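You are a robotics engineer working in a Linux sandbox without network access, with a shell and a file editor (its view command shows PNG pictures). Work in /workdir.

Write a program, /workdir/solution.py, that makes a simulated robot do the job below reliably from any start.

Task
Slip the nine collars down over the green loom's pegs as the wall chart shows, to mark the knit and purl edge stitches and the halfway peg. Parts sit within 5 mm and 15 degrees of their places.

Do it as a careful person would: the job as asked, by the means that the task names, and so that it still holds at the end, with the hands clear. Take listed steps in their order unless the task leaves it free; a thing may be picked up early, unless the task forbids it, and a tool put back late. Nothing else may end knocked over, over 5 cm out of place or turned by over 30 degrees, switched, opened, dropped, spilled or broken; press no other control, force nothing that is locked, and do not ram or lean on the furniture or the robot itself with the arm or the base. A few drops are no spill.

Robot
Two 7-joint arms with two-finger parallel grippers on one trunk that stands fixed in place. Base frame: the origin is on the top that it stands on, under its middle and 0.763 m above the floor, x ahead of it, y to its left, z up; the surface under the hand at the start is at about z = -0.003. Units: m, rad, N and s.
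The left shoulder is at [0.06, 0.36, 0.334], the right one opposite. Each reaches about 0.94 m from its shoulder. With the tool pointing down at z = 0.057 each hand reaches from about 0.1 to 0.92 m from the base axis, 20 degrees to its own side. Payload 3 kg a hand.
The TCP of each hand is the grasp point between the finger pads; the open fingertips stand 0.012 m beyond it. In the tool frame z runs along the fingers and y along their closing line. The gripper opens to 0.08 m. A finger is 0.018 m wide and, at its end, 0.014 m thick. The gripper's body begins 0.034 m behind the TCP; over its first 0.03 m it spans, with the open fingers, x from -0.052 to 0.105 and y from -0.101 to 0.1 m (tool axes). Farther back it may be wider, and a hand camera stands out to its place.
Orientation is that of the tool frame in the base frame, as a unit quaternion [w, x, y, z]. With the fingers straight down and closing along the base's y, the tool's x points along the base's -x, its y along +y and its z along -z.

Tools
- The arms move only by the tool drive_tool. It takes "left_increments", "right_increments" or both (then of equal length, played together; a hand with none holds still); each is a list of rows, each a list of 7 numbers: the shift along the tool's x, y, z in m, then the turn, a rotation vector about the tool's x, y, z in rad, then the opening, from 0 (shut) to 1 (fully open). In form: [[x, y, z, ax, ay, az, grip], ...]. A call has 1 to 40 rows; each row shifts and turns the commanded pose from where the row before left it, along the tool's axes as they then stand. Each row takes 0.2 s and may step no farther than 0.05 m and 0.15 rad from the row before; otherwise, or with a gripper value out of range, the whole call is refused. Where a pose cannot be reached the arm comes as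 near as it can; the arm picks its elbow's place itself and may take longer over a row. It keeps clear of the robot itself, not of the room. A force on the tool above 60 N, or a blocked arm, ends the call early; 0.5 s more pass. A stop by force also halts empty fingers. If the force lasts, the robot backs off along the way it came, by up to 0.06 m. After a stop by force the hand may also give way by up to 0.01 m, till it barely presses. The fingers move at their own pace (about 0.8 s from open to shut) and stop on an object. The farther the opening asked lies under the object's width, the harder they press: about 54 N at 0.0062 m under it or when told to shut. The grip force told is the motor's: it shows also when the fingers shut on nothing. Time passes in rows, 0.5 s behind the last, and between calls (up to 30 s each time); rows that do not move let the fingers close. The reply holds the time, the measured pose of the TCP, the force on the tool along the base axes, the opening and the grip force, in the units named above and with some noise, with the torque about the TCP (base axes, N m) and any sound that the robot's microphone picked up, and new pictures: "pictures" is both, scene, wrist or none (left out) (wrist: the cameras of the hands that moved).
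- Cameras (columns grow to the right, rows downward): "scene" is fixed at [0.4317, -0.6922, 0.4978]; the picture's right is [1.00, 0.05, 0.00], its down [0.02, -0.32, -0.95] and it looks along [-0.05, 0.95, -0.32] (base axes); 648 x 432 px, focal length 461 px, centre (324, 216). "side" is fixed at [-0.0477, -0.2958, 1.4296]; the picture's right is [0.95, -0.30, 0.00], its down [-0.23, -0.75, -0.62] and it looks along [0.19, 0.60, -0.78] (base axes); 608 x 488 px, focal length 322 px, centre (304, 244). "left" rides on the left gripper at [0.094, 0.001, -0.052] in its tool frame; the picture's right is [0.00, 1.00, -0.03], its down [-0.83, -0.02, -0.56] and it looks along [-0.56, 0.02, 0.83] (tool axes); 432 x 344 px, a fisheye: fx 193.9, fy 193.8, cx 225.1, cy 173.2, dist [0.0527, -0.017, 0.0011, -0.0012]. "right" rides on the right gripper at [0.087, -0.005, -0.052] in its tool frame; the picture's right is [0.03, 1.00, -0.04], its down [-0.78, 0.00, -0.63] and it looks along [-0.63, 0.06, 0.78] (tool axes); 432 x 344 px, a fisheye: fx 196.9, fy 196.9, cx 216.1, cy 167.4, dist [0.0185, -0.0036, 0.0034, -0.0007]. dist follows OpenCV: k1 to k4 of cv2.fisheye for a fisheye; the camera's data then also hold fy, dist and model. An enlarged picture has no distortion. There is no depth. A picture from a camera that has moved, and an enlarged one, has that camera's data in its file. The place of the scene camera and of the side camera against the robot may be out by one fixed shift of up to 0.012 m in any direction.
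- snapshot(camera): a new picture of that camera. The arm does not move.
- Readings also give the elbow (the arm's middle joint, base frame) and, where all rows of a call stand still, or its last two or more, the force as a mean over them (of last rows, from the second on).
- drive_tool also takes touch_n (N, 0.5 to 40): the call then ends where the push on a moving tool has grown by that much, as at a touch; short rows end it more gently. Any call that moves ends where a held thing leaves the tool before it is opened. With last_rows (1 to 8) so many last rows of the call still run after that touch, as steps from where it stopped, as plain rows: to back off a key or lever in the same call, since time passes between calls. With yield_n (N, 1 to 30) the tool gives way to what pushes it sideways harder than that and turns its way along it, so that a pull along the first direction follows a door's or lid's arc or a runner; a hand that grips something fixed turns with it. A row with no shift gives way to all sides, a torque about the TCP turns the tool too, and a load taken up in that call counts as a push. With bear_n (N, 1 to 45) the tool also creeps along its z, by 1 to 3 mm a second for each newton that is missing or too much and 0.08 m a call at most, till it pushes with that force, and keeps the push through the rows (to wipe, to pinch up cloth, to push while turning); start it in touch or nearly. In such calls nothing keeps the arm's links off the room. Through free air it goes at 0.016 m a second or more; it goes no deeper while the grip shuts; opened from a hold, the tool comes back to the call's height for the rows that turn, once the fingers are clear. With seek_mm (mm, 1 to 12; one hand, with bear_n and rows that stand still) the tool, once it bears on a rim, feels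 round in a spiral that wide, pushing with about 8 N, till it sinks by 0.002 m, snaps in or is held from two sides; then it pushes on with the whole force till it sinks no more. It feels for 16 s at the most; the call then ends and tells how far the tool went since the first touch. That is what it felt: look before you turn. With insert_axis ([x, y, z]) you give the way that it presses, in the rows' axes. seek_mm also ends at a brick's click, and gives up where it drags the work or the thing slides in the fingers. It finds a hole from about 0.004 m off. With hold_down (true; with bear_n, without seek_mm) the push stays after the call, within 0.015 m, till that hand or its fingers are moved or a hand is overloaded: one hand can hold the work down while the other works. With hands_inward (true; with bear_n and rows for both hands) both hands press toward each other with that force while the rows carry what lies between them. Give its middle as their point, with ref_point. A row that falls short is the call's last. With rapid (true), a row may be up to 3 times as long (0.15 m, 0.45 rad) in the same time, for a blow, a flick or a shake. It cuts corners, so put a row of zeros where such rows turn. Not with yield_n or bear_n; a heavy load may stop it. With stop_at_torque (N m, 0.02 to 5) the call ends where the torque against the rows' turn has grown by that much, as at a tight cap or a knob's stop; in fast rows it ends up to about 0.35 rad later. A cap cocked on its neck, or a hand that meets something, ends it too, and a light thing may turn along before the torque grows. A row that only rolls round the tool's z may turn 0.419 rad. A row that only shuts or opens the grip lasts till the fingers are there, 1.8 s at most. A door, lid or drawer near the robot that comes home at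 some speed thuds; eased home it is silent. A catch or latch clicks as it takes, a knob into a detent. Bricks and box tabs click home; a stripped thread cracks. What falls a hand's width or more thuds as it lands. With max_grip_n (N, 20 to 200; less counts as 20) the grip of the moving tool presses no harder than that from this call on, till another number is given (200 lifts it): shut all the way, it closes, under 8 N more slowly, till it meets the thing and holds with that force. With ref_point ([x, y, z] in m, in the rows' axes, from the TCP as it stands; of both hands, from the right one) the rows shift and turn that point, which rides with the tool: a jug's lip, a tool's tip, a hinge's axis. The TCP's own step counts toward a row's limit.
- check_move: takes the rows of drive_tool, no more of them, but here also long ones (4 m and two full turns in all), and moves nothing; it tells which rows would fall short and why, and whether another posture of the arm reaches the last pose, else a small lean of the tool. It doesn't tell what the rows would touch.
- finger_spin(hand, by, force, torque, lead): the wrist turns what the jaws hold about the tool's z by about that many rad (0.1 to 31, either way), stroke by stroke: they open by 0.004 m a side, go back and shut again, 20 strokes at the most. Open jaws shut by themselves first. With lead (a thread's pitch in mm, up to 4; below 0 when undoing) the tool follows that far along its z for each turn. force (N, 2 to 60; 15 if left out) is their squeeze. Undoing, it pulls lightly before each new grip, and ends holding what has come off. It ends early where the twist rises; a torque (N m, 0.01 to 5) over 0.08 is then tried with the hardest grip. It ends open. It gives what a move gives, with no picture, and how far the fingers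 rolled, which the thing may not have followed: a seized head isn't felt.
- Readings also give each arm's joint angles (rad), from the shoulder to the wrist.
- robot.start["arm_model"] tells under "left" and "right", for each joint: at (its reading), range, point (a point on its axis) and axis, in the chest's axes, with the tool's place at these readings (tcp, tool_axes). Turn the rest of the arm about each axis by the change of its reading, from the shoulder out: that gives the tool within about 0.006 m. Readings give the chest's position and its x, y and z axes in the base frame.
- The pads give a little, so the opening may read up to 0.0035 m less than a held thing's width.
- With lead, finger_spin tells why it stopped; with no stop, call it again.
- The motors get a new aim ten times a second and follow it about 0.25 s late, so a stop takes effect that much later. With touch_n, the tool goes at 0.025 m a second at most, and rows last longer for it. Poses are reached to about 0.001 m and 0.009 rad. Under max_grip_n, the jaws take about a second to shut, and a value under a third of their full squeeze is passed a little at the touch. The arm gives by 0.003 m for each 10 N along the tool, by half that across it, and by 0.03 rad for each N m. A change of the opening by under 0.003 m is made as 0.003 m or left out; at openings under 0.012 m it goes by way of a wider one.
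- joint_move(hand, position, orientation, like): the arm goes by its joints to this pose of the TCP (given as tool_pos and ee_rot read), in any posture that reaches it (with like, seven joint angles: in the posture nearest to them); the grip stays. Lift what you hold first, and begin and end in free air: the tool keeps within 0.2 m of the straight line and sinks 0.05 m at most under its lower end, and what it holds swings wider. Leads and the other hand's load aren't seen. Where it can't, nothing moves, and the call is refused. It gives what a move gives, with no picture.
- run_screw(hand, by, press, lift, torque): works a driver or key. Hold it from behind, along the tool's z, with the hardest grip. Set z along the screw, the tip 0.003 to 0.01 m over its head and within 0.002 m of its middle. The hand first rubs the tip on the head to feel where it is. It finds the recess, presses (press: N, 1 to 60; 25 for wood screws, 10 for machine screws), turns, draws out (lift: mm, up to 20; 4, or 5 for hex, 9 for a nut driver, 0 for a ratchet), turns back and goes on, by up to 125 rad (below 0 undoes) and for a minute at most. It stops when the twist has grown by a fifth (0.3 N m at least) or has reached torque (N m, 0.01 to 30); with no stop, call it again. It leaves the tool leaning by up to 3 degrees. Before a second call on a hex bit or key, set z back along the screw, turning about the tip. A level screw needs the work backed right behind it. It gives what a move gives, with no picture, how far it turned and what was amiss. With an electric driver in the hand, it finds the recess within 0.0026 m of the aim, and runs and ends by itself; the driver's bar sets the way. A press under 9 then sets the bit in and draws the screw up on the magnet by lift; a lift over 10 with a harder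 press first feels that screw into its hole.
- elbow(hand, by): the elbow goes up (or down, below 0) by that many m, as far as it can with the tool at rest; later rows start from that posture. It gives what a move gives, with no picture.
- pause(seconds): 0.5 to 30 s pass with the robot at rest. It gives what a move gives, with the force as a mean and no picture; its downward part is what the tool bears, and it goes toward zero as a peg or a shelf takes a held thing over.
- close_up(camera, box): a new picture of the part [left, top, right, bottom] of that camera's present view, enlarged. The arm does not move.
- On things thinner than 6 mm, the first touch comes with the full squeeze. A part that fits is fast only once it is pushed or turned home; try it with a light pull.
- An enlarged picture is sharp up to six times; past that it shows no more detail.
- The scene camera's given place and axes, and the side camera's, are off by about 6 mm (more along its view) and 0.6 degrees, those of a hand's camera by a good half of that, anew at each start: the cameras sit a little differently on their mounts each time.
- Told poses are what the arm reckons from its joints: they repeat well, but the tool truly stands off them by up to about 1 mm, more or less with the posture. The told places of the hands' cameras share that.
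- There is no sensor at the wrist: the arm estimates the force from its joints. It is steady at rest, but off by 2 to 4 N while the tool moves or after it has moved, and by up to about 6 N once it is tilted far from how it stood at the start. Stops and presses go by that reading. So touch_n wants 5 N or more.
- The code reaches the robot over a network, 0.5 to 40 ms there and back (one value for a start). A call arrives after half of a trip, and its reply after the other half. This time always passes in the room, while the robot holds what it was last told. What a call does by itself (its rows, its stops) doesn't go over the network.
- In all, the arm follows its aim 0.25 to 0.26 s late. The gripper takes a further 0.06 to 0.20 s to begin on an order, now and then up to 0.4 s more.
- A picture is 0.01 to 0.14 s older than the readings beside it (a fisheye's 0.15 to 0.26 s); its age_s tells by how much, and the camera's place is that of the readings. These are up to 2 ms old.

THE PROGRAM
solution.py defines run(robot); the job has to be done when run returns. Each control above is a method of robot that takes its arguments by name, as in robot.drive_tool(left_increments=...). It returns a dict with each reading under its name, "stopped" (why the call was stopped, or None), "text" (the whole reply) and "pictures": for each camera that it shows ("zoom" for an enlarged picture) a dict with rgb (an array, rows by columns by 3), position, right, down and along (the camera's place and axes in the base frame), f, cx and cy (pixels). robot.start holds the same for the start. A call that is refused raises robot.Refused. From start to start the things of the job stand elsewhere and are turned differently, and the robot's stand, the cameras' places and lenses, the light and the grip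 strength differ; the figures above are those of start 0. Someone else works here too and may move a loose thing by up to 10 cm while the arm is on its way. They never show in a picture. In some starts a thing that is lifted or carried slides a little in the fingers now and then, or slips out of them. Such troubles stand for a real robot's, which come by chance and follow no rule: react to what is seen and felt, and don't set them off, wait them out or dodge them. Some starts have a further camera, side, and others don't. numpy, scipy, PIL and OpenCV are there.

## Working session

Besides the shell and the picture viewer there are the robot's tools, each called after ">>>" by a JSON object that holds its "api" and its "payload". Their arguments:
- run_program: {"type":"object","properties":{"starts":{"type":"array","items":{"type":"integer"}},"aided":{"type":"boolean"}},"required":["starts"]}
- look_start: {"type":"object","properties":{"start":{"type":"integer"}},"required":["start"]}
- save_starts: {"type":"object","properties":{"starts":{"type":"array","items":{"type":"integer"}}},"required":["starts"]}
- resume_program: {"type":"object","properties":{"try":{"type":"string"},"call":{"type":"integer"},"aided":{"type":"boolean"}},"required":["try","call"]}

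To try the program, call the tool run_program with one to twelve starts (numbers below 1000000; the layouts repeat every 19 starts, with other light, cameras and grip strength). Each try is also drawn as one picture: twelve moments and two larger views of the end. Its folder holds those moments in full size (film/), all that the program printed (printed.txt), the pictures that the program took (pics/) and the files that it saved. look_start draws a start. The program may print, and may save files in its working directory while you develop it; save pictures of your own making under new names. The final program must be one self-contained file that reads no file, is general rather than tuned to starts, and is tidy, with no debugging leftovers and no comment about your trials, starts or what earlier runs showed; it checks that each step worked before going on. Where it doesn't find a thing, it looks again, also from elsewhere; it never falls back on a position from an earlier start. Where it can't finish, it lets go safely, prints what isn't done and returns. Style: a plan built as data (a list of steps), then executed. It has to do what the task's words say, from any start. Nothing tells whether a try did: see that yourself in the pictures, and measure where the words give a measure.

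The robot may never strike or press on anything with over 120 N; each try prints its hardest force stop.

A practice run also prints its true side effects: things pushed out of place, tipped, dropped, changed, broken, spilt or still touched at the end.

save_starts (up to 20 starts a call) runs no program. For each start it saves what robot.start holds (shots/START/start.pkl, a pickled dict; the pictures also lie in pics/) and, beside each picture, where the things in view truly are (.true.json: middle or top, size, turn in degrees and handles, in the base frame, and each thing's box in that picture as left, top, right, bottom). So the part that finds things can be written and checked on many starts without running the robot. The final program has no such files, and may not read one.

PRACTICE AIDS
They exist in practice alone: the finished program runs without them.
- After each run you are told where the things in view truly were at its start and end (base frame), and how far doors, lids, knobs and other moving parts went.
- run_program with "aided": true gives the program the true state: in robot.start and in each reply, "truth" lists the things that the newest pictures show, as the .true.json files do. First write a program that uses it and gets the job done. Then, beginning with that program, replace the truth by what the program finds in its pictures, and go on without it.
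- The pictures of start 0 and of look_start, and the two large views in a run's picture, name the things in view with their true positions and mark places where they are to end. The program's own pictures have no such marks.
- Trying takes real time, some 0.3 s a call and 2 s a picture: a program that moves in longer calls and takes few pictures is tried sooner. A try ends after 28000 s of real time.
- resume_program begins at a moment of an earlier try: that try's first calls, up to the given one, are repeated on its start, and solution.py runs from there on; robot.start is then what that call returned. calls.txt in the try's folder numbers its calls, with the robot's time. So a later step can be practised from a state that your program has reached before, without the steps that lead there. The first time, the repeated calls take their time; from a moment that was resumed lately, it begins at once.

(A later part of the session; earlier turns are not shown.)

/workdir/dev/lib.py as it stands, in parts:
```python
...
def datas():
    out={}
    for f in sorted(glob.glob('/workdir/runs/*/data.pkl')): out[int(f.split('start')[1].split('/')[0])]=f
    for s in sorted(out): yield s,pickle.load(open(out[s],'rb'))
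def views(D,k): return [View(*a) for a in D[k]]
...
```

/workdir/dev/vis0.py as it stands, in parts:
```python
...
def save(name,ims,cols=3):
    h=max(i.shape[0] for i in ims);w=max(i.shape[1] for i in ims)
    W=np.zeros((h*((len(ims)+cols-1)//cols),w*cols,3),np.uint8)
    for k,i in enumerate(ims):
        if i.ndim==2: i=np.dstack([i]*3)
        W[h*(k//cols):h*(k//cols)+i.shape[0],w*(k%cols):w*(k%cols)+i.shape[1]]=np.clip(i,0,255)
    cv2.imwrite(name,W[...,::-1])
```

View /workdir/v/a.png

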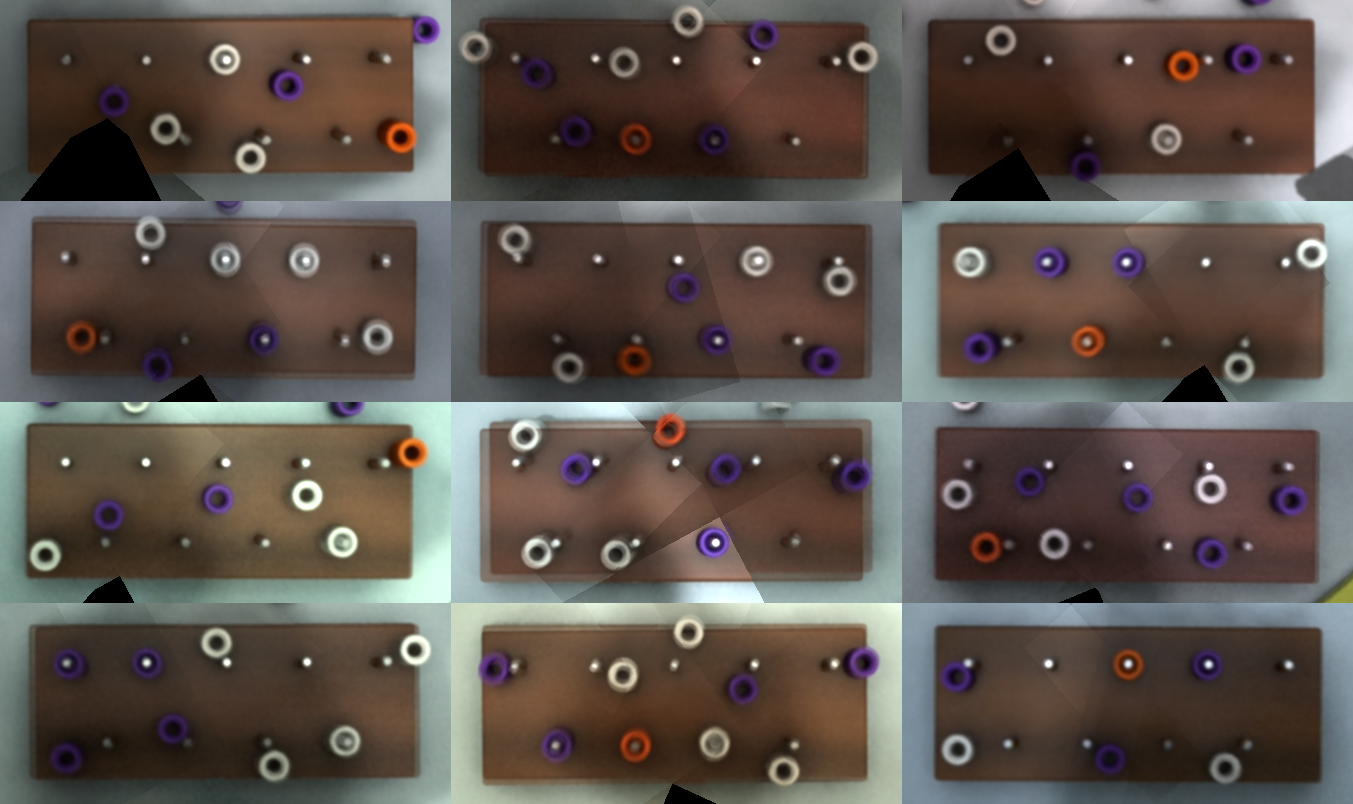

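```bash
cd /workdir; ls; ls src dev runs; cat src/p1_base.py
```

```text
dev
pics
runs
shots
solution.py
src
start0
summ.py
v
dev:
D.pkl
LO.pkl
M.npy
P.npy
base0.py
he.npy
lib.py
m1.py
m2.py
m3.py
m4.py
m5.py
mont.py
pk.npy
t1.py
t2.py
t3.py
t4.py
t5.py
t6.py
vis0.py
x.npy

runs:
002_start1
003_start0
004_start0
005_start0
006_start0
007_start8
007_start9
008_start1
008_start10
008_start12
008_start13
008_start14
008_start2
008_start3
008_start4
008_start5
008_start6

src:
p1_base.py
p2_arm.py
p3_loom.py
rail.txt
"""Slip nine collars over the pegs of the serpentine loom, as the wall chart shows."""
from dataclasses import dataclass
from functools import cached_property

import cv2
import numpy as np
from scipy import ndimage, optimize
from scipy.spatial.transform import Rotation

MM = 0.001
UP = np.array([0.0, 0.0, 1.0])
GRAIN = 0.02 ** 2  # edge energy that counts as picture noise

# Shapes at nominal size; the scale of the set is measured on the loom.
# RAIL holds peg places 0 to 68 about the loom's middle; places 69 to 137 lie opposite them.
# Place 0 bears the arrow instead of a peg.
RAIL = MM * np.array([
    (49.8, -51.8), (67.4, -53.6), (84.8, -54.2), (102.9, -53.3), (120.7, -51.2), (138.0, -48.1),
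    (155.1, -43.4), (170.7, -37.4), (186.0, -31.0), (201.1, -22.9), (215.4, -13.8), (228.9, -3.5),
    (241.0, 8.5), (251.3, 22.2), (259.2, 37.0), (264.3, 53.7), (264.4, 70.6), (259.8, 86.6),
    (251.6, 101.4), (239.6, 113.4), (225.2, 122.2), (208.4, 128.6), (191.9, 132.7), (175.1, 134.0),
    (159.3, 133.9), (142.3, 132.2), (125.0, 129.3), (108.9, 125.4), (92.4, 119.8), (76.5, 112.8),
    (61.4, 104.1), (47.9, 93.3), (34.7, 81.3), (22.7, 68.1), (12.0, 54.5), (3.6, 39.5),
    (-5.6, 22.8), (-12.6, 6.4), (-19.0, -10.6), (-27.1, -26.4), (-36.6, -41.4), (-47.5, -55.2),
    (-59.9, -68.0), (-73.4, -79.3), (-88.3, -88.6), (-104.5, -96.0), (-120.0, -101.1),
    (-137.3, -105.0), (-154.4, -107.7), (-171.2, -108.9), (-188.3, -107.6), (-204.4, -103.3),
    (-219.6, -96.0), (-231.5, -83.4), (-236.4, -68.3), (-233.8, -51.0), (-226.0, -36.2),
    (-215.2, -23.1), (-202.5, -12.0), (-188.2, -2.5), (-173.3, 5.6), (-156.9, 12.6), (-141.9, 18.3),
    (-124.5, 22.7), (-106.6, 25.5), (-88.9, 26.2), (-71.7, 26.2), (-53.8, 26.0), (-41.9, 37.1)])
PLACES = np.concatenate([RAIL, -RAIL])
HALF, COUNT = len(RAIL), len(PLACES)
HEAD_R, HEAD_Z, RAIL_Z = 2.5 * MM, 32.1 * MM, 10.5 * MM
COLLAR_R, MOUTH_R, BORE_R, COLLAR_H = 6 * MM, 4.2 * MM, 3 * MM, 8 * MM
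STAND_SIZE, STAND_Z, PIN_Z = np.array([165, 66]) * MM, 12 * MM, 22.5 * MM

# The fingers, in the tool frame.
FULL_GAP, TIP_Z, FINGER_HALF_WIDTH, FINGER_THICK = 80 * MM, 12.2 * MM, 9 * MM, 14.4 * MM
PAD_EDGES = MM * np.array([
    [(8.75, 9.36, -4.5), (8.75, 9.36, 8.0)], [(7.0, 7.75, -5.9), (-7.0, 7.75, -5.9)],
    [(7.5, 2.0, 10.82), (7.5, 8.5, 10.95)], [(-8.75, 1.5, -5.2), (-8.75, 7.0, -5.36)]])


class Failed(Exception):
    """A step did not work."""


# ---------------------------------------------------------------- geometry and pictures

def norm(v):
    return np.linalg.norm(v, axis=-1)


def unit(v):
    return v / (norm(v)[..., None] + 1e-12)


def heading(angle):
    return np.array([np.cos(angle), np.sin(angle), 0.0])


def at_height(point, z):
    return np.array([point[0], point[1], z])


def turn(vector):
    return Rotation.from_rotvec(vector).as_matrix()


def tool_axes(yaw, tilt=0.0):
    """Fingers down, the camera facing along yaw; tilt raises the camera's side."""
    return turn([0, 0, yaw]) @ turn([0, tilt, 0]) @ np.diag([-1.0, 1.0, -1.0])


def lattice(reach, step):
    """All offsets within +-reach along x, y and z."""
    axes = [step * np.arange(-round(r / step), round(r / step) + 1) for r in reach]
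    return np.stack(np.meshgrid(*axes, indexing="ij"), -1)


class View:
    """A picture with its camera's place and axes, and the tool pose it was taken from."""

    def __init__(self, picture, place, axes, tcp=None, tool=None):
        self.picture, self.rgb = picture, np.asarray(picture["rgb"], np.uint8)
        self.place, self.axes, self.tcp, self.tool = place, axes, tcp, tool

    def project(self, points):
        lens, v = self.picture, (points - self.place) @ self.axes.T
        if "dist" in lens:
            radius = norm(v[..., :2]) + 1e-12
            angle = np.arctan2(radius, v[..., 2])
            gain = angle * np.polyval([*lens["dist"][::-1], 1], angle ** 2) / radius
        else:
            gain = 1 / np.maximum(v[..., 2], 1e-4)
        focal = [lens["f"], lens.get("fy", lens["f"])]
        return v[..., :2] * gain[..., None] * focal + [lens["cx"] - 0.5, lens["cy"] - 0.5]

    def shows(self, points, margin=2):
        pixels = self.project(points)
        return ((pixels > margin) & (pixels < np.array(self.rgb.shape[1::-1]) - 1 - margin)).all(-1)

    @staticmethod
    def read(image, pixels):
        """The image's channels at these pixels."""
        where = np.moveaxis(pixels[..., ::-1], -1, 0)
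        return np.stack([ndimage.map_coordinates(image[..., c], where, order=1, mode="nearest")
                         for c in range(image.shape[2])], -1)

    @cached_property
    def tone(self):
        return np.log(cv2.GaussianBlur(self.rgb.astype(np.float32), (0, 0), 1.0) + 15)

    def tones(self, points):
        return self.read(self.tone, self.project(points))

    @cached_property
    def edges(self):
        """Per pixel: the colour edge's doubled direction (two channels) and its energy."""
        gx = cv2.Sobel(self.tone, -1, 1, 0, scale=1 / 8)
        gy = cv2.Sobel(self.tone, -1, 0, 1, scale=1 / 8)
        xx, yy, xy = (gx * gx).sum(-1), (gy * gy).sum(-1), (gx * gy).sum(-1)
        return np.dstack([xx - yy, 2 * xy, xx + yy])

    def trace(self, outline):
        """Pixels of an outline (points, tangents), its normals there, and these doubled."""
        points, tangents = outline
        pixels = self.project(points)
        tx, ty = unit(self.project(points + 1e-5 * tangents) - pixels).T
        return pixels, np.stack([-ty, tx], -1), np.stack([ty * ty - tx * tx, -2 * tx * ty], -1)

    def match(self, outline, shifts, slack=0):
        """How well the outline lies on edges (up to 1) when moved by each of these shifts."""
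        pixels, _, doubled = self.trace(outline)
        middle = outline[0].mean(0)
        moves = np.rint(self.project(middle + shifts) - self.project(middle)).astype(int)
        moves = np.clip(moves, -200, 200)
        low = moves.reshape(-1, 2).min(0) - slack
        size = moves.reshape(-1, 2).max(0) + slack + 1 - low
        total = np.zeros(size[::-1], np.float32)
        for corner, weights in zip(np.rint(pixels).astype(int) + low, doubled):
            u0, v0 = np.maximum(corner, 0)
            u1, v1 = np.minimum(corner + size, self.rgb.shape[1::-1])
            if u1 > u0 and v1 > v0:
                patch = self.edges[v0:v1, u0:u1]
                total[v0 - corner[1]:v1 - corner[1], u0 - corner[0]:u1 - corner[0]] += (
                    patch[..., :2] @ weights / (patch[..., 2] + GRAIN))
        total = 0.9 * ndimage.maximum_filter(total, 2 * slack + 1) + 0.1 * total
        return total[moves[..., 1] - low[1], moves[..., 0] - low[0]] / len(pixels)


def agreement(views, outline):
    """The mean match of outline(view) where it is."""
    return float(np.mean([view.match(outline(view), np.zeros((1, 3))) for view in views]))


def best_shift(views, outline, reach, step):
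    """The shift that lays outline(view) on the edges of all views, and its match."""
    shifts = lattice(reach, step).reshape(-1, 3)
    match = np.mean([view.match(outline(view), shifts, 1) for view in views], 0)
    return shifts[match.argmax()], float(match.max())


def fit_outline(views, outline, guess, spread, searches=(5, 3, 2)):
    """Adjust the parameters of outline(view, x), known to +-spread, to the nearest edges."""
    guess, spread = np.asarray(guess, float), np.asarray(spread, float)
    change = np.zeros(len(guess))
    for search in searches:
        x, rows, misses, weights = guess + change * spread, [], [], []
        steps = np.linspace(-search, search, 31)
        for view in views:
            shape = outline(view, x)
            pixels, normals, doubled = view.trace(shape)
            edges = view.read(view.edges, pixels[:, None] + steps[:, None] * normals[:, None])
            energy = np.maximum((edges[..., :2] * doubled[:, None]).sum(-1), 1e-9)
            peak = steps[(np.sqrt(energy) * np.exp(-0.5 * (steps / search) ** 2)).argmax(1)]
            energy *= abs(steps - peak[:, None]) <= 1.5
            strength = energy.max(1)
            crest = np.maximum(energy - 0.6 * strength[:, None], 0)
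            misses.append(crest @ steps / crest.sum(1))
            weights.append(view.shows(shape[0]) * strength / (strength + GRAIN))
            rows.append(np.stack([
                ((view.project(outline(view, x + 1e-3 * dx)[0]) - pixels) * normals).sum(-1) / 1e-3
                for dx in np.diag(spread)], -1))
        rows, misses, weights = map(np.concatenate, (rows, misses, weights))
        step = np.zeros(len(guess))
        for width in search * np.array([1, 0.5, 0.3, 0.3]):
            weighted = rows.T * weights / (1 + ((misses - rows @ step) / width) ** 2)
            step = np.linalg.solve(weighted @ rows + np.eye(len(guess)), weighted @ misses - change)
        change += step
    return guess + change * spread


def pad_outline(side, gap):
    """The edges of one black finger pad, in the tool frame."""
    start, span = PAD_EDGES[:, 0], PAD_EDGES[:, 1] - PAD_EDGES[:, 0]
    points = start + np.linspace(0, 1, 12)[:, None, None] * span + [0, gap / 2, 0]
    return points.reshape(-1, 3) * [1, side, 1], np.tile(unit(span), (12, 1)) * [1, side, 1]


def arc(centre, radius, first, second, angles):
    cos, sin = np.cos(angles)[:, None], np.sin(angles)[:, None]
    return centre + radius * (cos * first + sin * second), cos * second - sin * first


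def joined(parts):
    return tuple(map(np.concatenate, zip(*parts)))


def peg_outline(view, head, scale, stem=True):
    """The silhouette of a peg's ball head and, if wanted, of its tapered stem."""
    sight = unit(head - view.place)
    across = unit(np.cross(sight, UP))
    parts = [arc(head, HEAD_R * scale, across, np.cross(across, sight),
                 np.linspace(-0.6, np.pi + 0.6, 18 if stem else 40))]
    if stem:
        depth = np.linspace(5, 17, 6)[:, None] * MM
        parts += [(head + scale * (side * (1.55 * MM + 0.025 * depth) * across - depth * UP),
                   np.tile(UP, (6, 1))) for side in (-1, 1)]
    return joined(parts)


def collar_outline(view, centre, axis, scale):
    """The visible edges of a collar: near face with its hole, both flanks and the far rim."""
    eye = view.place - centre
    axis = axis if axis @ eye > 0 else -axis
    radial = eye - (eye @ axis) * axis
    near = unit(radial)
    across = np.cross(axis, near)
    radius, half = COLLAR_R * scale, COLLAR_H * scale / 2 * axis
    limit = np.arccos(min(radius / norm(radial), 0.5))
    circle = np.linspace(0, 2 * np.pi, 40, endpoint=False)
    parts = [arc(centre + half, radius, near, across, circle),
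             arc(centre + half, MOUTH_R * scale, near, across, circle[::2]),
             arc(centre - half, radius, near, across, np.linspace(-limit, limit, 18))]
    for flank in arc(centre, radius, near, across, np.array([-limit, limit]))[0]:
        parts.append((flank + np.linspace(-0.8, 0.8, 7)[:, None] * half, np.tile(axis, (7, 1))))
    return joined(parts)
```

```bash
cd /workdir; cat src/p2_arm.py src/p3_loom.py; cat dev/lib.py; cat solution.py | tail -120
```

```text
# ---------------------------------------------------------------- arms

class Arm:
    """One arm with its gripper and hand camera."""

    def __init__(self, robot, name):
        self.robot, self.name, self.reading = robot, name, robot.start
        self.side = 1 if name == "left" else -1
        self.shoulder = np.add(robot.start["arm_model"][name]["point"][0],
                               robot.start["chest position"])
        self.aim, self.aim_axes, self.aim_samples = self.tcp, self.axes, 1
        self.yaw = float(np.arctan2(-self.axes[1, 0], -self.axes[0, 0]))
        self.tilt, self.opening, self.resting = 0.0, FULL_GAP, True
        self.lens = robot.start["pictures"][name]
        self.told_place = (self.lens["position"] - self.tcp) @ self.axes
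        self.told_axes = self.camera_axes(self.lens) @ self.axes
        self.eye_place, self.eye_axes, self.calibrated = self.told_place, self.told_axes, False

    @staticmethod
    def camera_axes(picture):
        return Rotation.from_matrix([picture[k] for k in ("right", "down", "along")]).as_matrix()

    @property
    def tcp(self):
        return np.array(self.reading[self.name + "_tool_pos"])

    @property
    def axes(self):
        return Rotation.from_quat(np.roll(self.reading[self.name + "_ee_rot"], -1)).as_matrix()

    @property
    def gap(self):
        return self.reading[self.name + "_finger_gap"]

    def bearing(self, point):
        return float(np.arctan2(point[1] - self.shoulder[1], point[0] - self.shoulder[0]))

    def rows(self, waypoints, pace):
        """Rows of drive_tool through waypoints (tcp, yaw, tilt) from the commanded pose."""
        rows, place, axes = [], self.aim, self.aim_axes
        start = np.array([*self.aim, self.yaw, self.tilt])
        for tcp, yaw, tilt in waypoints:
            end = np.array([*tcp, yaw, tilt])
            count = int(max(norm((end - start)[:3]) / pace, norm((end - start)[3:]) / 0.11)) + 1
            for pose in np.linspace(start, end, count + 1)[1:]:
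                spin = Rotation.from_matrix(axes.T @ tool_axes(*pose[3:])).as_rotvec()
                spin *= min(1.0, 0.145 / (norm(spin) + 1e-12))
                rows.append(np.r_[(pose[:3] - place) @ axes, spin, self.opening / FULL_GAP].tolist())
                place, axes = pose[:3], axes @ turn(spin)
            start = end
        return rows, axes

    def follow(self, waypoints, pace=0.03, **options):
        """Drive through the waypoints; returns why the arm stopped short, or None."""
        rows, axes = self.rows(waypoints, pace)
        begun = self.yaw
        for first in range(0, len(rows), 40):
            self.reading = self.robot.drive_tool(
                **{self.name + "_increments": rows[first:first + 40]}, **options)
            if self.reading["stopped"]:
                break
        self.aim, self.yaw, self.tilt = waypoints[-1]
        self.aim_axes, self.resting = axes, False
        askew = Rotation.from_matrix(axes.T @ self.axes).magnitude()
        if self.reading["stopped"] or norm(self.tcp - self.aim) > 5 * MM or askew > 0.05:
            stopped = self.reading["stopped"] or "the arm fell short"
            self.take_aim_from_reading((begun + self.yaw) / 2)
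            return stopped
        return None

    def take_aim_from_reading(self, rough_yaw):
        self.aim, self.aim_axes, self.aim_samples = self.tcp, self.axes, 0
        yaw = np.arctan2(-self.axes[0, 1], self.axes[1, 1])
        self.yaw = rough_yaw + (yaw - rough_yaw + np.pi) % (2 * np.pi) - np.pi
        self.tilt = float(np.arcsin(self.axes[2, 0]))

    def move(self, tcp, yaw=None, tilt=0.0, **options):
        return self.follow([(np.array(tcp), self.yaw if yaw is None else yaw, tilt)], **options)

    def rest(self):
        """Let the arm settle, and learn from the reading where it is commanded to be."""
        if not self.resting:
            self.reading, self.resting = self.robot.pause(seconds=0.6), True
            self.aim_samples = min(self.aim_samples + 1, 5)
            askew = Rotation.from_matrix(self.aim_axes.T @ self.axes).as_rotvec()
            self.aim = self.aim + (self.tcp - self.aim) / self.aim_samples
            self.aim_axes = self.aim_axes @ turn(askew / self.aim_samples)

    def grip(self, opening):
        self.opening = opening
        rows = [[0.0] * 6 + [opening / FULL_GAP]] * 3
        self.reading = self.robot.drive_tool(**{self.name + "_increments": rows}, max_grip_n=25)

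    def view_of(self, picture):
        tool = self.camera_axes(picture).T @ self.told_axes
        tcp = picture["position"] - tool @ self.told_place
        return View(picture, tcp + tool @ self.eye_place, self.eye_axes @ tool.T, tcp, tool)

    def snapshot(self):
        self.rest()
        return self.view_of(self.robot.snapshot(camera=self.name)["pictures"][self.name])

    def look(self, point, radius):
        """An enlarged view of what lies within radius of the point."""
        self.rest()
        camera = View(self.lens, self.tcp + self.axes @ self.eye_place, self.eye_axes @ self.axes.T)
        half = int(np.clip(self.lens["f"] * np.arctan2(radius, norm(point - camera.place)), 24, 150))
        middle = np.clip(camera.project(point), half, np.array(camera.rgb.shape[1::-1]) - half)
        box = [int(v) for v in (*(middle - half), *(middle + half))]
        return self.view_of(self.robot.close_up(camera=self.name, box=box)["pictures"]["zoom"])

    def tcp_for_eye(self, place, yaw, tilt=0.0):
        return place - tool_axes(yaw, tilt) @ self.eye_place

    def calibrate(self):
        """Correct the camera's mounting by where it sees the open finger pads."""
        pads = [pad_outline(side, FULL_GAP - 0.1 * MM) for side in (1, -1)]
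        pictures = [self.look(self.tcp + self.axes @ pad[0].mean(0), 21 * MM).picture for pad in pads]
        self.eye_place, self.eye_axes, match = fit_mounting(
            pictures, pads, self.told_place, self.told_axes)
        self.calibrated = match > 0.6


def fit_mounting(pictures, pads, place, axes):
    """The camera's place and axes in the tool frame that explain pictures of the two pads."""
    views = {View(picture, place, axes): pad for picture, pad in zip(pictures, pads)}

    def outline(view, x):
        points, tangents = views[view]
        return points @ turn(x[3:]).T + x[:3], tangents

    shift, _ = best_shift(views, views.get, [15 * MM, 9 * MM, 15 * MM], 0.3 * MM)
    x = fit_outline(views, outline, [*shift, 0, 0, 0], [2 * MM] * 3 + [0.003] * 3)
    match = min(agreement([view], lambda v: outline(v, x)) for view in views)
    return (place - x[:3]) @ turn(x[3:]), axes @ turn(x[3:]), match


# ---------------------------------------------------------------- the loom

class Plan:
    """A view laid flat on a level plane, as tones on a regular grid."""

    def __init__(self, view, centre, reach, step):
        self.view, self.step = view, step
        self.points = centre + lattice([*reach, 0], step)[:, :, 0]
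        pixels = view.project(self.points).astype(np.float32)
        self.tone = cv2.remap(view.tone, pixels[..., 0], pixels[..., 1], cv2.INTER_LINEAR,
                              borderMode=cv2.BORDER_REPLICATE)
        sight = (self.points - view.place) @ view.tool
        self.seen = view.shows(self.points) & (-sight[..., 0] < 2 * sight[..., 2])

    def cells(self, points):
        return np.moveaxis((points - self.points[0, 0])[..., :2] / self.step, -1, 0)


@dataclass
class Loom:
    """Where the loom stands; centre is at the height of the peg heads."""
    centre: np.ndarray
    yaw: float
    scale: float

    @property
    def heads(self):
        return self.centre + self.scale * PLACES @ turn([0, 0, self.yaw])[:, :2].T

    @property
    def table_z(self):
        return self.centre[2] - HEAD_Z * self.scale

    @property
    def rail_z(self):
        return self.table_z + RAIL_Z * self.scale

    def fitted(self, measured, rescale):
        """The loom that lies best on the measured heads {place: point}."""
        seen = np.array(list(measured.values()))
        model, flat = PLACES[list(measured)] @ [1, 1j], seen[:, :2] @ [1, 1j]
        spread = model - model.mean()
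        gain = np.vdot(spread, flat) / np.vdot(spread, spread)
        gain = gain if rescale else gain / abs(gain) * self.scale
        centre = flat.mean() - gain * model.mean()
        return Loom(np.array([centre.real, centre.imag, np.median(seen[:, 2])]),
                    float(np.angle(gain)), float(abs(gain)))

    def around(self, point, reach):
        return [int(i) for i in np.flatnonzero(norm((self.heads - point)[:, :2]) < reach)]


def find_loom(view, table_z):
    """The rough place of the loom in a wide view from above, or None."""
    plan = Plan(view, at_height(view.place, table_z + RAIL_Z), [0.4, 0.55], 2 * MM)
    red, green, blue = np.moveaxis(plan.tone - np.median(plan.tone[plan.seen], 0), -1, 0)
    mask = (plan.seen & (green - blue > 0.35) & (green - red > -0.08)).astype(np.float32)
    labels, count = ndimage.label(ndimage.maximum_filter(mask, 5))
    if not count:
        return None
    middle = plan.points[labels == np.bincount(labels[labels > 0]).argmax()].mean(0)
    wide, fine = (cv2.GaussianBlur(mask, (0, 0), blur) for blur in (4, 2))

    def cover(image, x, shifts=0.0, order=1):
        rail = Loom(np.array([x[0], x[1], 0]), x[2], x[3]).heads + shifts
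        return ndimage.map_coordinates(image, plan.cells(rail), order=order).mean(-1)

    shifts = lattice([0.06, 0.06, 0], 0.0075).reshape(-1, 1, 3)
    guesses = []
    for yaw in np.radians(np.arange(-180, 0, 3)):
        for scale in (0.92, 1.0, 1.08):
            covers = cover(wide, [*middle[:2], yaw, scale], shifts, 0)
            guesses.append((covers.max(), [*(middle + shifts[covers.argmax(), 0])[:2], yaw, scale]))
    x = np.array(max(guesses)[1])
    for image in (wide, fine):
        simplex = np.vstack([x, x + np.diag([0.004, 0.004, 0.02, 0.02])])
        x = optimize.minimize(lambda x: -cover(image, x), x, method="Nelder-Mead",
                              options={"initial_simplex": simplex}).x
    if cover(fine, x) < 0.55 or not 0.8 < x[3] < 1.2:
        return None
    return Loom(np.array([x[0], x[1], table_z + HEAD_Z * x[3]]), x[2], x[3])


def measure_pegs(views, loom, places, reach):
    """The heads {place: point} of those pegs that all views show, within reach of the loom's."""
    heads, scale = loom.heads, loom.scale
    shifts = lattice(reach, 1 * MM).reshape(-1, 3)
    match = 0
    for view in views:
        for place in places:
            slack = round(0.8 * MM * view.picture["f"] / norm(heads[place] - view.place))
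            match = match + view.match(peg_outline(view, heads[place], scale), shifts, slack)
    heads, measured = heads + shifts[match.argmax()], {}
    for place in places:
        shift, match = best_shift(views, lambda view: peg_outline(view, heads[place], scale),
                                  [1.8 * MM, 1.8 * MM, 1.2 * MM], 0.3 * MM)
        head = fit_outline(views, lambda view, x: peg_outline(view, x, scale, stem=False),
                           heads[place] + shift, [1 * MM] * 3, (3, 2))
        worst = min(agreement([view], lambda v: peg_outline(v, head, scale)) for view in views)
        if match > 0.5 and worst > 0.3:
            measured[place] = head
    return measured

import glob,pickle,sys,time
for _f in sorted(glob.glob('/workdir/src/p*.py')): exec(compile(open(_f).read(),_f,'exec'))
from vis0 import save
np.set_printoptions(precision=2,suppress=True,linewidth=170)
def datas():
    out={}
    for f in sorted(glob.glob('/workdir/runs/*/data.pkl')): out[int(f.split('start')[1].split('/')[0])]=f
    for s in sorted(out): yield s,pickle.load(open(out[s],'rb'))
def views(D,k): return [View(*a) for a in D[k]]
def draw(v,pts,im=None,col=(255,0,0)):
    im=v.rgb.copy() if im is None else im
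    for u in np.rint(v.project(pts)).astype(int):
        if 0<=u[0]<im.shape[1] and 0<=u[1]<im.shape[0]: im[u[1],u[0]]=col
    return im
                place, axes = pose[:3], axes @ turn(spin)
            start = end
        return rows, axes

    def follow(self, waypoints, pace=0.03, **options):
        """Drive through the waypoints; returns why the arm stopped short, or None."""
        rows, axes = self.rows(waypoints, pace)
        begun = self.yaw
        for first in range(0, len(rows), 40):
            self.reading = self.robot.drive_tool(
                **{self.name + "_increments": rows[first:first + 40]}, **options)
            if self.reading["stopped"]:
                break
        self.aim, self.yaw, self.tilt = waypoints[-1]
        self.aim_axes, self.resting = axes, False
        askew = Rotation.from_matrix(axes.T @ self.axes).magnitude()
        if self.reading["stopped"] or norm(self.tcp - self.aim) > 5 * MM or askew > 0.05:
            stopped = self.reading["stopped"] or "the arm fell short"
            self.take_aim_from_reading((begun + self.yaw) / 2)
            return stopped
        return None

    def take_aim_from_reading(self, rough_yaw):
        self.aim, self.aim_axes, self.aim_samples = self.tcp, self.axes, 0
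        yaw = np.arctan2(-self.axes[0, 1], self.axes[1, 1])
        self.yaw = rough_yaw + (yaw - rough_yaw + np.pi) % (2 * np.pi) - np.pi
        self.tilt = float(np.arcsin(self.axes[2, 0]))

    def move(self, tcp, yaw=None, tilt=0.0, **options):
        return self.follow([(np.array(tcp), self.yaw if yaw is None else yaw, tilt)], **options)

    def rest(self):
        """Let the arm settle, and learn from the reading where it is commanded to be."""
        if not self.resting:
            self.reading, self.resting = self.robot.pause(seconds=0.6), True
            self.aim_samples = min(self.aim_samples + 1, 5)
            askew = Rotation.from_matrix(self.aim_axes.T @ self.axes).as_rotvec()
            self.aim = self.aim + (self.tcp - self.aim) / self.aim_samples
            self.aim_axes = self.aim_axes @ turn(askew / self.aim_samples)

    def grip(self, opening):
        self.opening = opening
        rows = [[0.0] * 6 + [opening / FULL_GAP]] * 3
        self.reading = self.robot.drive_tool(**{self.name + "_increments": rows}, max_grip_n=25)

    def view_of(self, picture):
        tool = self.camera_axes(picture).T @ self.told_axes
        tcp = picture["position"] - tool @ self.told_place
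        return View(picture, tcp + tool @ self.eye_place, self.eye_axes @ tool.T, tcp, tool)

    def snapshot(self):
        self.rest()
        return self.view_of(self.robot.snapshot(camera=self.name)["pictures"][self.name])

    def look(self, point, radius):
        """An enlarged view of what lies within radius of the point."""
        self.rest()
        camera = View(self.lens, self.tcp + self.axes @ self.eye_place, self.eye_axes @ self.axes.T)
        half = int(np.clip(self.lens["f"] * np.arctan2(radius, norm(point - camera.place)), 24, 150))
        middle = np.clip(camera.project(point), half, np.array(camera.rgb.shape[1::-1]) - half)
        box = [int(v) for v in (*(middle - half), *(middle + half))]
        return self.view_of(self.robot.close_up(camera=self.name, box=box)["pictures"]["zoom"])

    def tcp_for_eye(self, place, yaw, tilt=0.0):
        return place - tool_axes(yaw, tilt) @ self.eye_place

    def calibrate(self):
        """Correct the camera's mounting by where it sees the open finger pads."""
        pads = [pad_outline(side, FULL_GAP - 0.1 * MM) for side in (1, -1)]
        pictures = [self.look(self.tcp + self.axes @ pad[0].mean(0), 21 * MM).picture for pad in pads]
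        self.eye_place, self.eye_axes, match = fit_mounting(
            pictures, pads, self.told_place, self.told_axes)
        self.calibrated = match > 0.6


def fit_mounting(pictures, pads, place, axes):
    """The camera's place and axes in the tool frame that explain pictures of the two pads."""
    views = {View(picture, place, axes): pad for picture, pad in zip(pictures, pads)}

    def outline(view, x):
        points, tangents = views[view]
        return points @ turn(x[3:]).T + x[:3], tangents

    shift, _ = best_shift(views, views.get, [9 * MM] * 3, 0.25 * MM)
    x = fit_outline(views, outline, [*shift, 0, 0, 0], [2 * MM] * 3 + [0.003] * 3)
    match = min(agreement([view], lambda v: outline(v, x)) for view in views)
    return (place - x[:3]) @ turn(x[3:]), axes @ turn(x[3:]), match

import pickle
def run(robot):
    D={}
    def keep(k,v): D.setdefault(k,[]).append((v.picture,v.place,v.axes,v.tcp,v.tool))
    L,R=Arm(robot,'left'),Arm(robot,'right')
    lo=[t for t in robot.start['truth'] if 'knitting loom' in t['name']][0]; c=np.array(lo['centre']); k=lo['size'][0]/.544; z=lo['foot_top_z'][0]
    D['loom']=lo
    for a,o in((L,R),(R,L)):
        o.move([0.38,0.48*o.side,0.33],0)
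        s=a.move([0.39,0.12,0.28],0,0.5)
        ol=a.look
        def look(p,r):
            v=ol(p,r); keep('pad'+a.name,v); return v
        a.look=look; a.calibrate(); a.look=ol
        D['told'+a.name]=(a.told_place,a.told_axes)
        if s or not a.calibrated: print(a.name,s,a.calibrated)
        r=robot.snapshot(camera=a.name); D['truth']=r['truth']; keep('over'+a.name,a.view_of(r['pictures'][a.name]))
        m=np.mean([t['centre'] for t in r['truth'] if 'collar' in t['name']],0)
        yaw=a.bearing(m)*0.5
        a.move(a.tcp_for_eye(at_height(m,0.2),yaw,0.4),yaw,0.4)
        for dy in(-.07,.07): keep('tile'+a.name,a.look(m+[0,dy,0],0.08))
        for e in(0,69):
            P=c+turn([0,0,np.radians(lo['yaw'])])@at_height(k*PLACES[np.arange(e-5,e+5)].mean(0),0.01)
            yaw=a.bearing(P)
            for d in(-1,1):
                a.move(at_height(P+0.025*heading(yaw)+0.03*d*heading(yaw+np.pi/2),z+0.085),yaw)
                keep(f'end{e}'+a.name,a.look(P,0.055))
        if a is L:
            a.move([0.45,c[1],0.3],0,0); a.move([0.5,c[1],0.36],0,-1.0); keep('chart',a.snapshot());keep('chart',a.look(np.array([0.8,c[1],0.3]),0.3)); a.move([0.45,c[1],0.3],0,0)
        else: a.move(at_height(a.aim,0.25))
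    D['check']=[robot.check_move(right_increments=[[-d,0,0,0,0,0,1]]) for d in(0.01,0.9)]
    pickle.dump(D,open('data.pkl','wb'))
```

```bash
cd /workdir; cat dev/vis0.py | grep -n "def save" -A14; cat > dev/c1.py <<'E'
from lib import *
ims=[]
for s,D in datas():
    if s in (1,2,3,4,9,10):
        for v in views(D,'tileleft'): ims.append(v.rgb)
        print(s,[(t['name'],np.round(t['centre'],3).tolist()) for t in D['truth'] if 'collar' in t['name']])
save('a',ims,4)
E
python3 dev/c1.py; ls runs/008_start1; ls shots/1 shots/1/pics
```

```text
45:def save(name,ims,cols=3):
46-    h=max(i.shape[0] for i in ims);w=max(i.shape[1] for i in ims)
47-    W=np.zeros((h*((len(ims)+cols-1)//cols),w*cols,3),np.uint8)
48-    for k,i in enumerate(ims):
49-        if i.ndim==2: i=np.dstack([i]*3)
50-        W[h*(k//cols):h*(k//cols)+i.shape[0],w*(k%cols):w*(k%cols)+i.shape[1]]=np.clip(i,0,255)
51-    cv2.imwrite(name,W[...,::-1])
1 [('purl peg collar', [0.216, -0.109, -0.001]), ('collar stand', [0.263, -0.018, 0.006])]
2 [('knit peg collar', [0.204, 0.004, 0.014]), ('purl peg collar', [0.224, -0.115, 0.014]), ('knit peg collar', [0.232, -0.089, 0.014]), ('purl peg collar', [0.202, -0.028, 0.014]), ('knit peg collar', [0.254, -0.069, 0.014]), ('purl peg collar', [0.223, -0.052, 0.014]), ('collar stand', [0.236, -0.029, 0.009])]
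3 [('purl peg collar', [0.208, -0.123, 0.012]), ('knit peg collar', [0.197, -0.171, 0.001]), ('collar stand', [0.232, -0.075, 0.008])]
4 [('knit peg collar', [0.143, -0.031, -0.001]), ('purl peg collar', [0.198, 0.038, 0.011]), ('knit peg collar', [0.22, -0.054, 0.011]), ('purl peg collar', [0.164, -0.063, 0.011]), ('halfway peg collar', [0.211, -0.087, 0.011]), ('collar stand', [0.189, -0.028, 0.006])]
9 [('purl peg collar', [0.161, 0.162, -0.003]), ('collar stand', [0.22, 0.125, 0.003])]
10 [('knit peg collar', [0.247, -0.023, 0.013]), ('purl peg collar', [0.247, -0.058, 0.013]), ('knit peg collar', [0.275, -0.054, 0.013]), ('purl peg collar', [0.217, -0.175, 0.0]), ('knit peg collar', [0.253, -0.138, 0.013]), ('purl peg collar', [0.279, -0.123, 0.013]), ('knit peg collar', [0.254, -0.089, 0.013]), ('purl peg collar', [0.262, -0.168, 0.013]), ('halfway peg collar', [0.284, -0.153, 0.013]), ('collar stand', [0.258, -0.094, 0.008])]
calls.txt
data.pkl
film
film.png
pics
printed.txt
solution.py
shots/1:
pics
start.pkl

shots/1/pics:
000_left.json
000_left.png
000_left.true.json
000_right.json
000_right.png
000_right.true.json
000_scene.json
000_scene.png
000_scene.true.json
000_side.json
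000_side.png
000_side.true.jsonTraceback (most recent call last):
  File "/workdir/dev/c1.py", line 7, in <module>
    save('a',ims,4)
    ~~~~^^^^^^^^^^^
  File "/workdir/dev/vis0.py", line 51, in save
    cv2.imwrite(name,W[...,::-1])
    ~~~~~~~~~~~^^^^^^^^^^^^^^^^^^
cv2.error: OpenCV(4.12.0) /io/opencv/modules/imgcodecs/src/loadsave.cpp:1051: error: (-2:Unspecified error) could not find a writer for the specified extension in function 'imwrite_'
```

View /workdir/start0/pics/000_side.png

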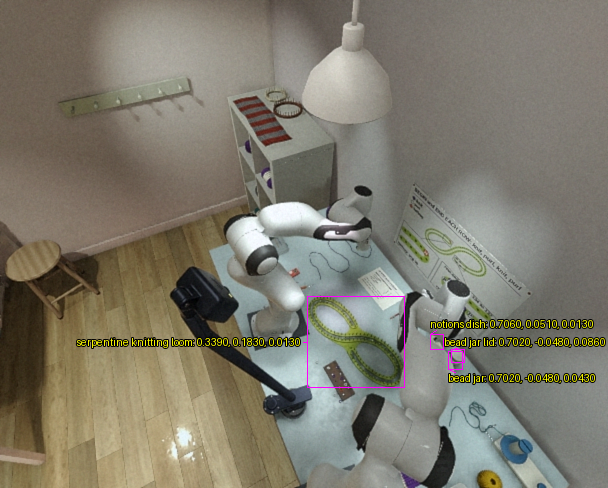

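```bash
cd /workdir; sed -i "s#save('a'#save('v/a.png'#" dev/c1.py; python3 dev/c1.py >/dev/null; cat shots/2/pics/000_scene.true.json | head -c 2500
```

```text
{"time_s": 0.0, "things": [{"name": "serpentine knitting loom", "centre": [0.354, 0.109, 0.015], "size": [0.561, 0.292, 0.036], "yaw": -84.0, "tilt": 0, "foot_top_z": [-0.003, 0.033], "box": [401, 249, 545, 302]}, {"name": "knit peg collar", "centre": [0.204, 0.004, 0.014], "size": [0.012, 0.012, 0.008], "yaw": 2.0, "tilt": 0, "foot_top_z": [0.009, 0.018]}, {"name": "purl peg collar", "centre": [0.208, 0.046, 0.014], "size": [0.012, 0.012, 0.008], "yaw": 47.0, "tilt": 0, "foot_top_z": [0.009, 0.018]}, {"name": "knit peg collar", "centre": [0.25, -0.011, 0.014], "size": [0.012, 0.012, 0.008], "yaw": 67.0, "tilt": 0, "foot_top_z": [0.009, 0.018]}, {"name": "purl peg collar", "centre": [0.224, -0.115, 0.014], "size": [0.012, 0.012, 0.008], "yaw": 119.0, "tilt": 0, "foot_top_z": [0.009, 0.018]}, {"name": "knit peg collar", "centre": [0.232, -0.089, 0.014], "size": [0.012, 0.012, 0.008], "yaw": -10.0, "tilt": 0, "foot_top_z": [0.009, 0.018]}, {"name": "purl peg collar", "centre": [0.202, -0.028, 0.014], "size": [0.012, 0.012, 0.008], "yaw": 152.0, "tilt": 0, "foot_top_z": [0.009, 0.018]}, {"name": "knit peg collar", "centre": [0.254, -0.069, 0.014], "size": [0.012, 0.012, 0.008], "yaw": -102.0, "tilt": 0, "foot_top_z": [0.009, 0.018]}, {"name": "purl peg collar", "centre": [0.223, -0.052, 0.014], "size": [0.012, 0.012, 0.008], "yaw": -163.0, "tilt": 0, "foot_top_z": [0.009, 0.018]}, {"name": "halfway peg collar", "centre": [0.254, -0.044, 0.014], "size": [0.012, 0.012, 0.008], "yaw": 111.0, "tilt": 0, "foot_top_z": [0.009, 0.018]}, {"name": "leftover yarn", "centre": [0.657, -0.312, 0.016], "corners": [[0.714, -0.236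, -0.001], [0.597, -0.191, -0.001], [0.585, -0.338, 0.0], [0.725, -0.469, 0.125]], "top_z": 0.125}, {"name": "bead jar lid", "centre": [0.77, -0.143, 0.086], "size": [0.051, 0.051, 0.015], "yaw": -54.0, "tilt": 0, "foot_top_z": [0.079, 0.094], "box": [567, 244, 581, 252]}, {"name": "spot key", "centre": [0.511, -0.204, 0.01], "handles": [[0.511, -0.204, 0.011]], "moves": "slides", "axis": [-0.04, 0.01, -1.0], "now": -0.0, "shut_open": [0.0, 0.001]}, {"name": "lamp key", "centre": [0.516, -0.183, 0.01], "handles": [[0.516, -0.183, 0.011]], "moves": "slides", "axis": [-0.04, 0.01, -1.0], "now": -0.0, "shut_open": [0.0, 0.001]}, {"name": "lamp remote", "centre": [0.516, -0.178, 0.003], "size": [0.097, 0.023, 0.012], "yaw": -103.0, "tilt": 3, "foot_top_z": [-0.003, 0.01]}, {"name": "bead jar", "centre": [0.77, -0.143, 0.044], "size": [0.06, 0.06, 0.093]
```

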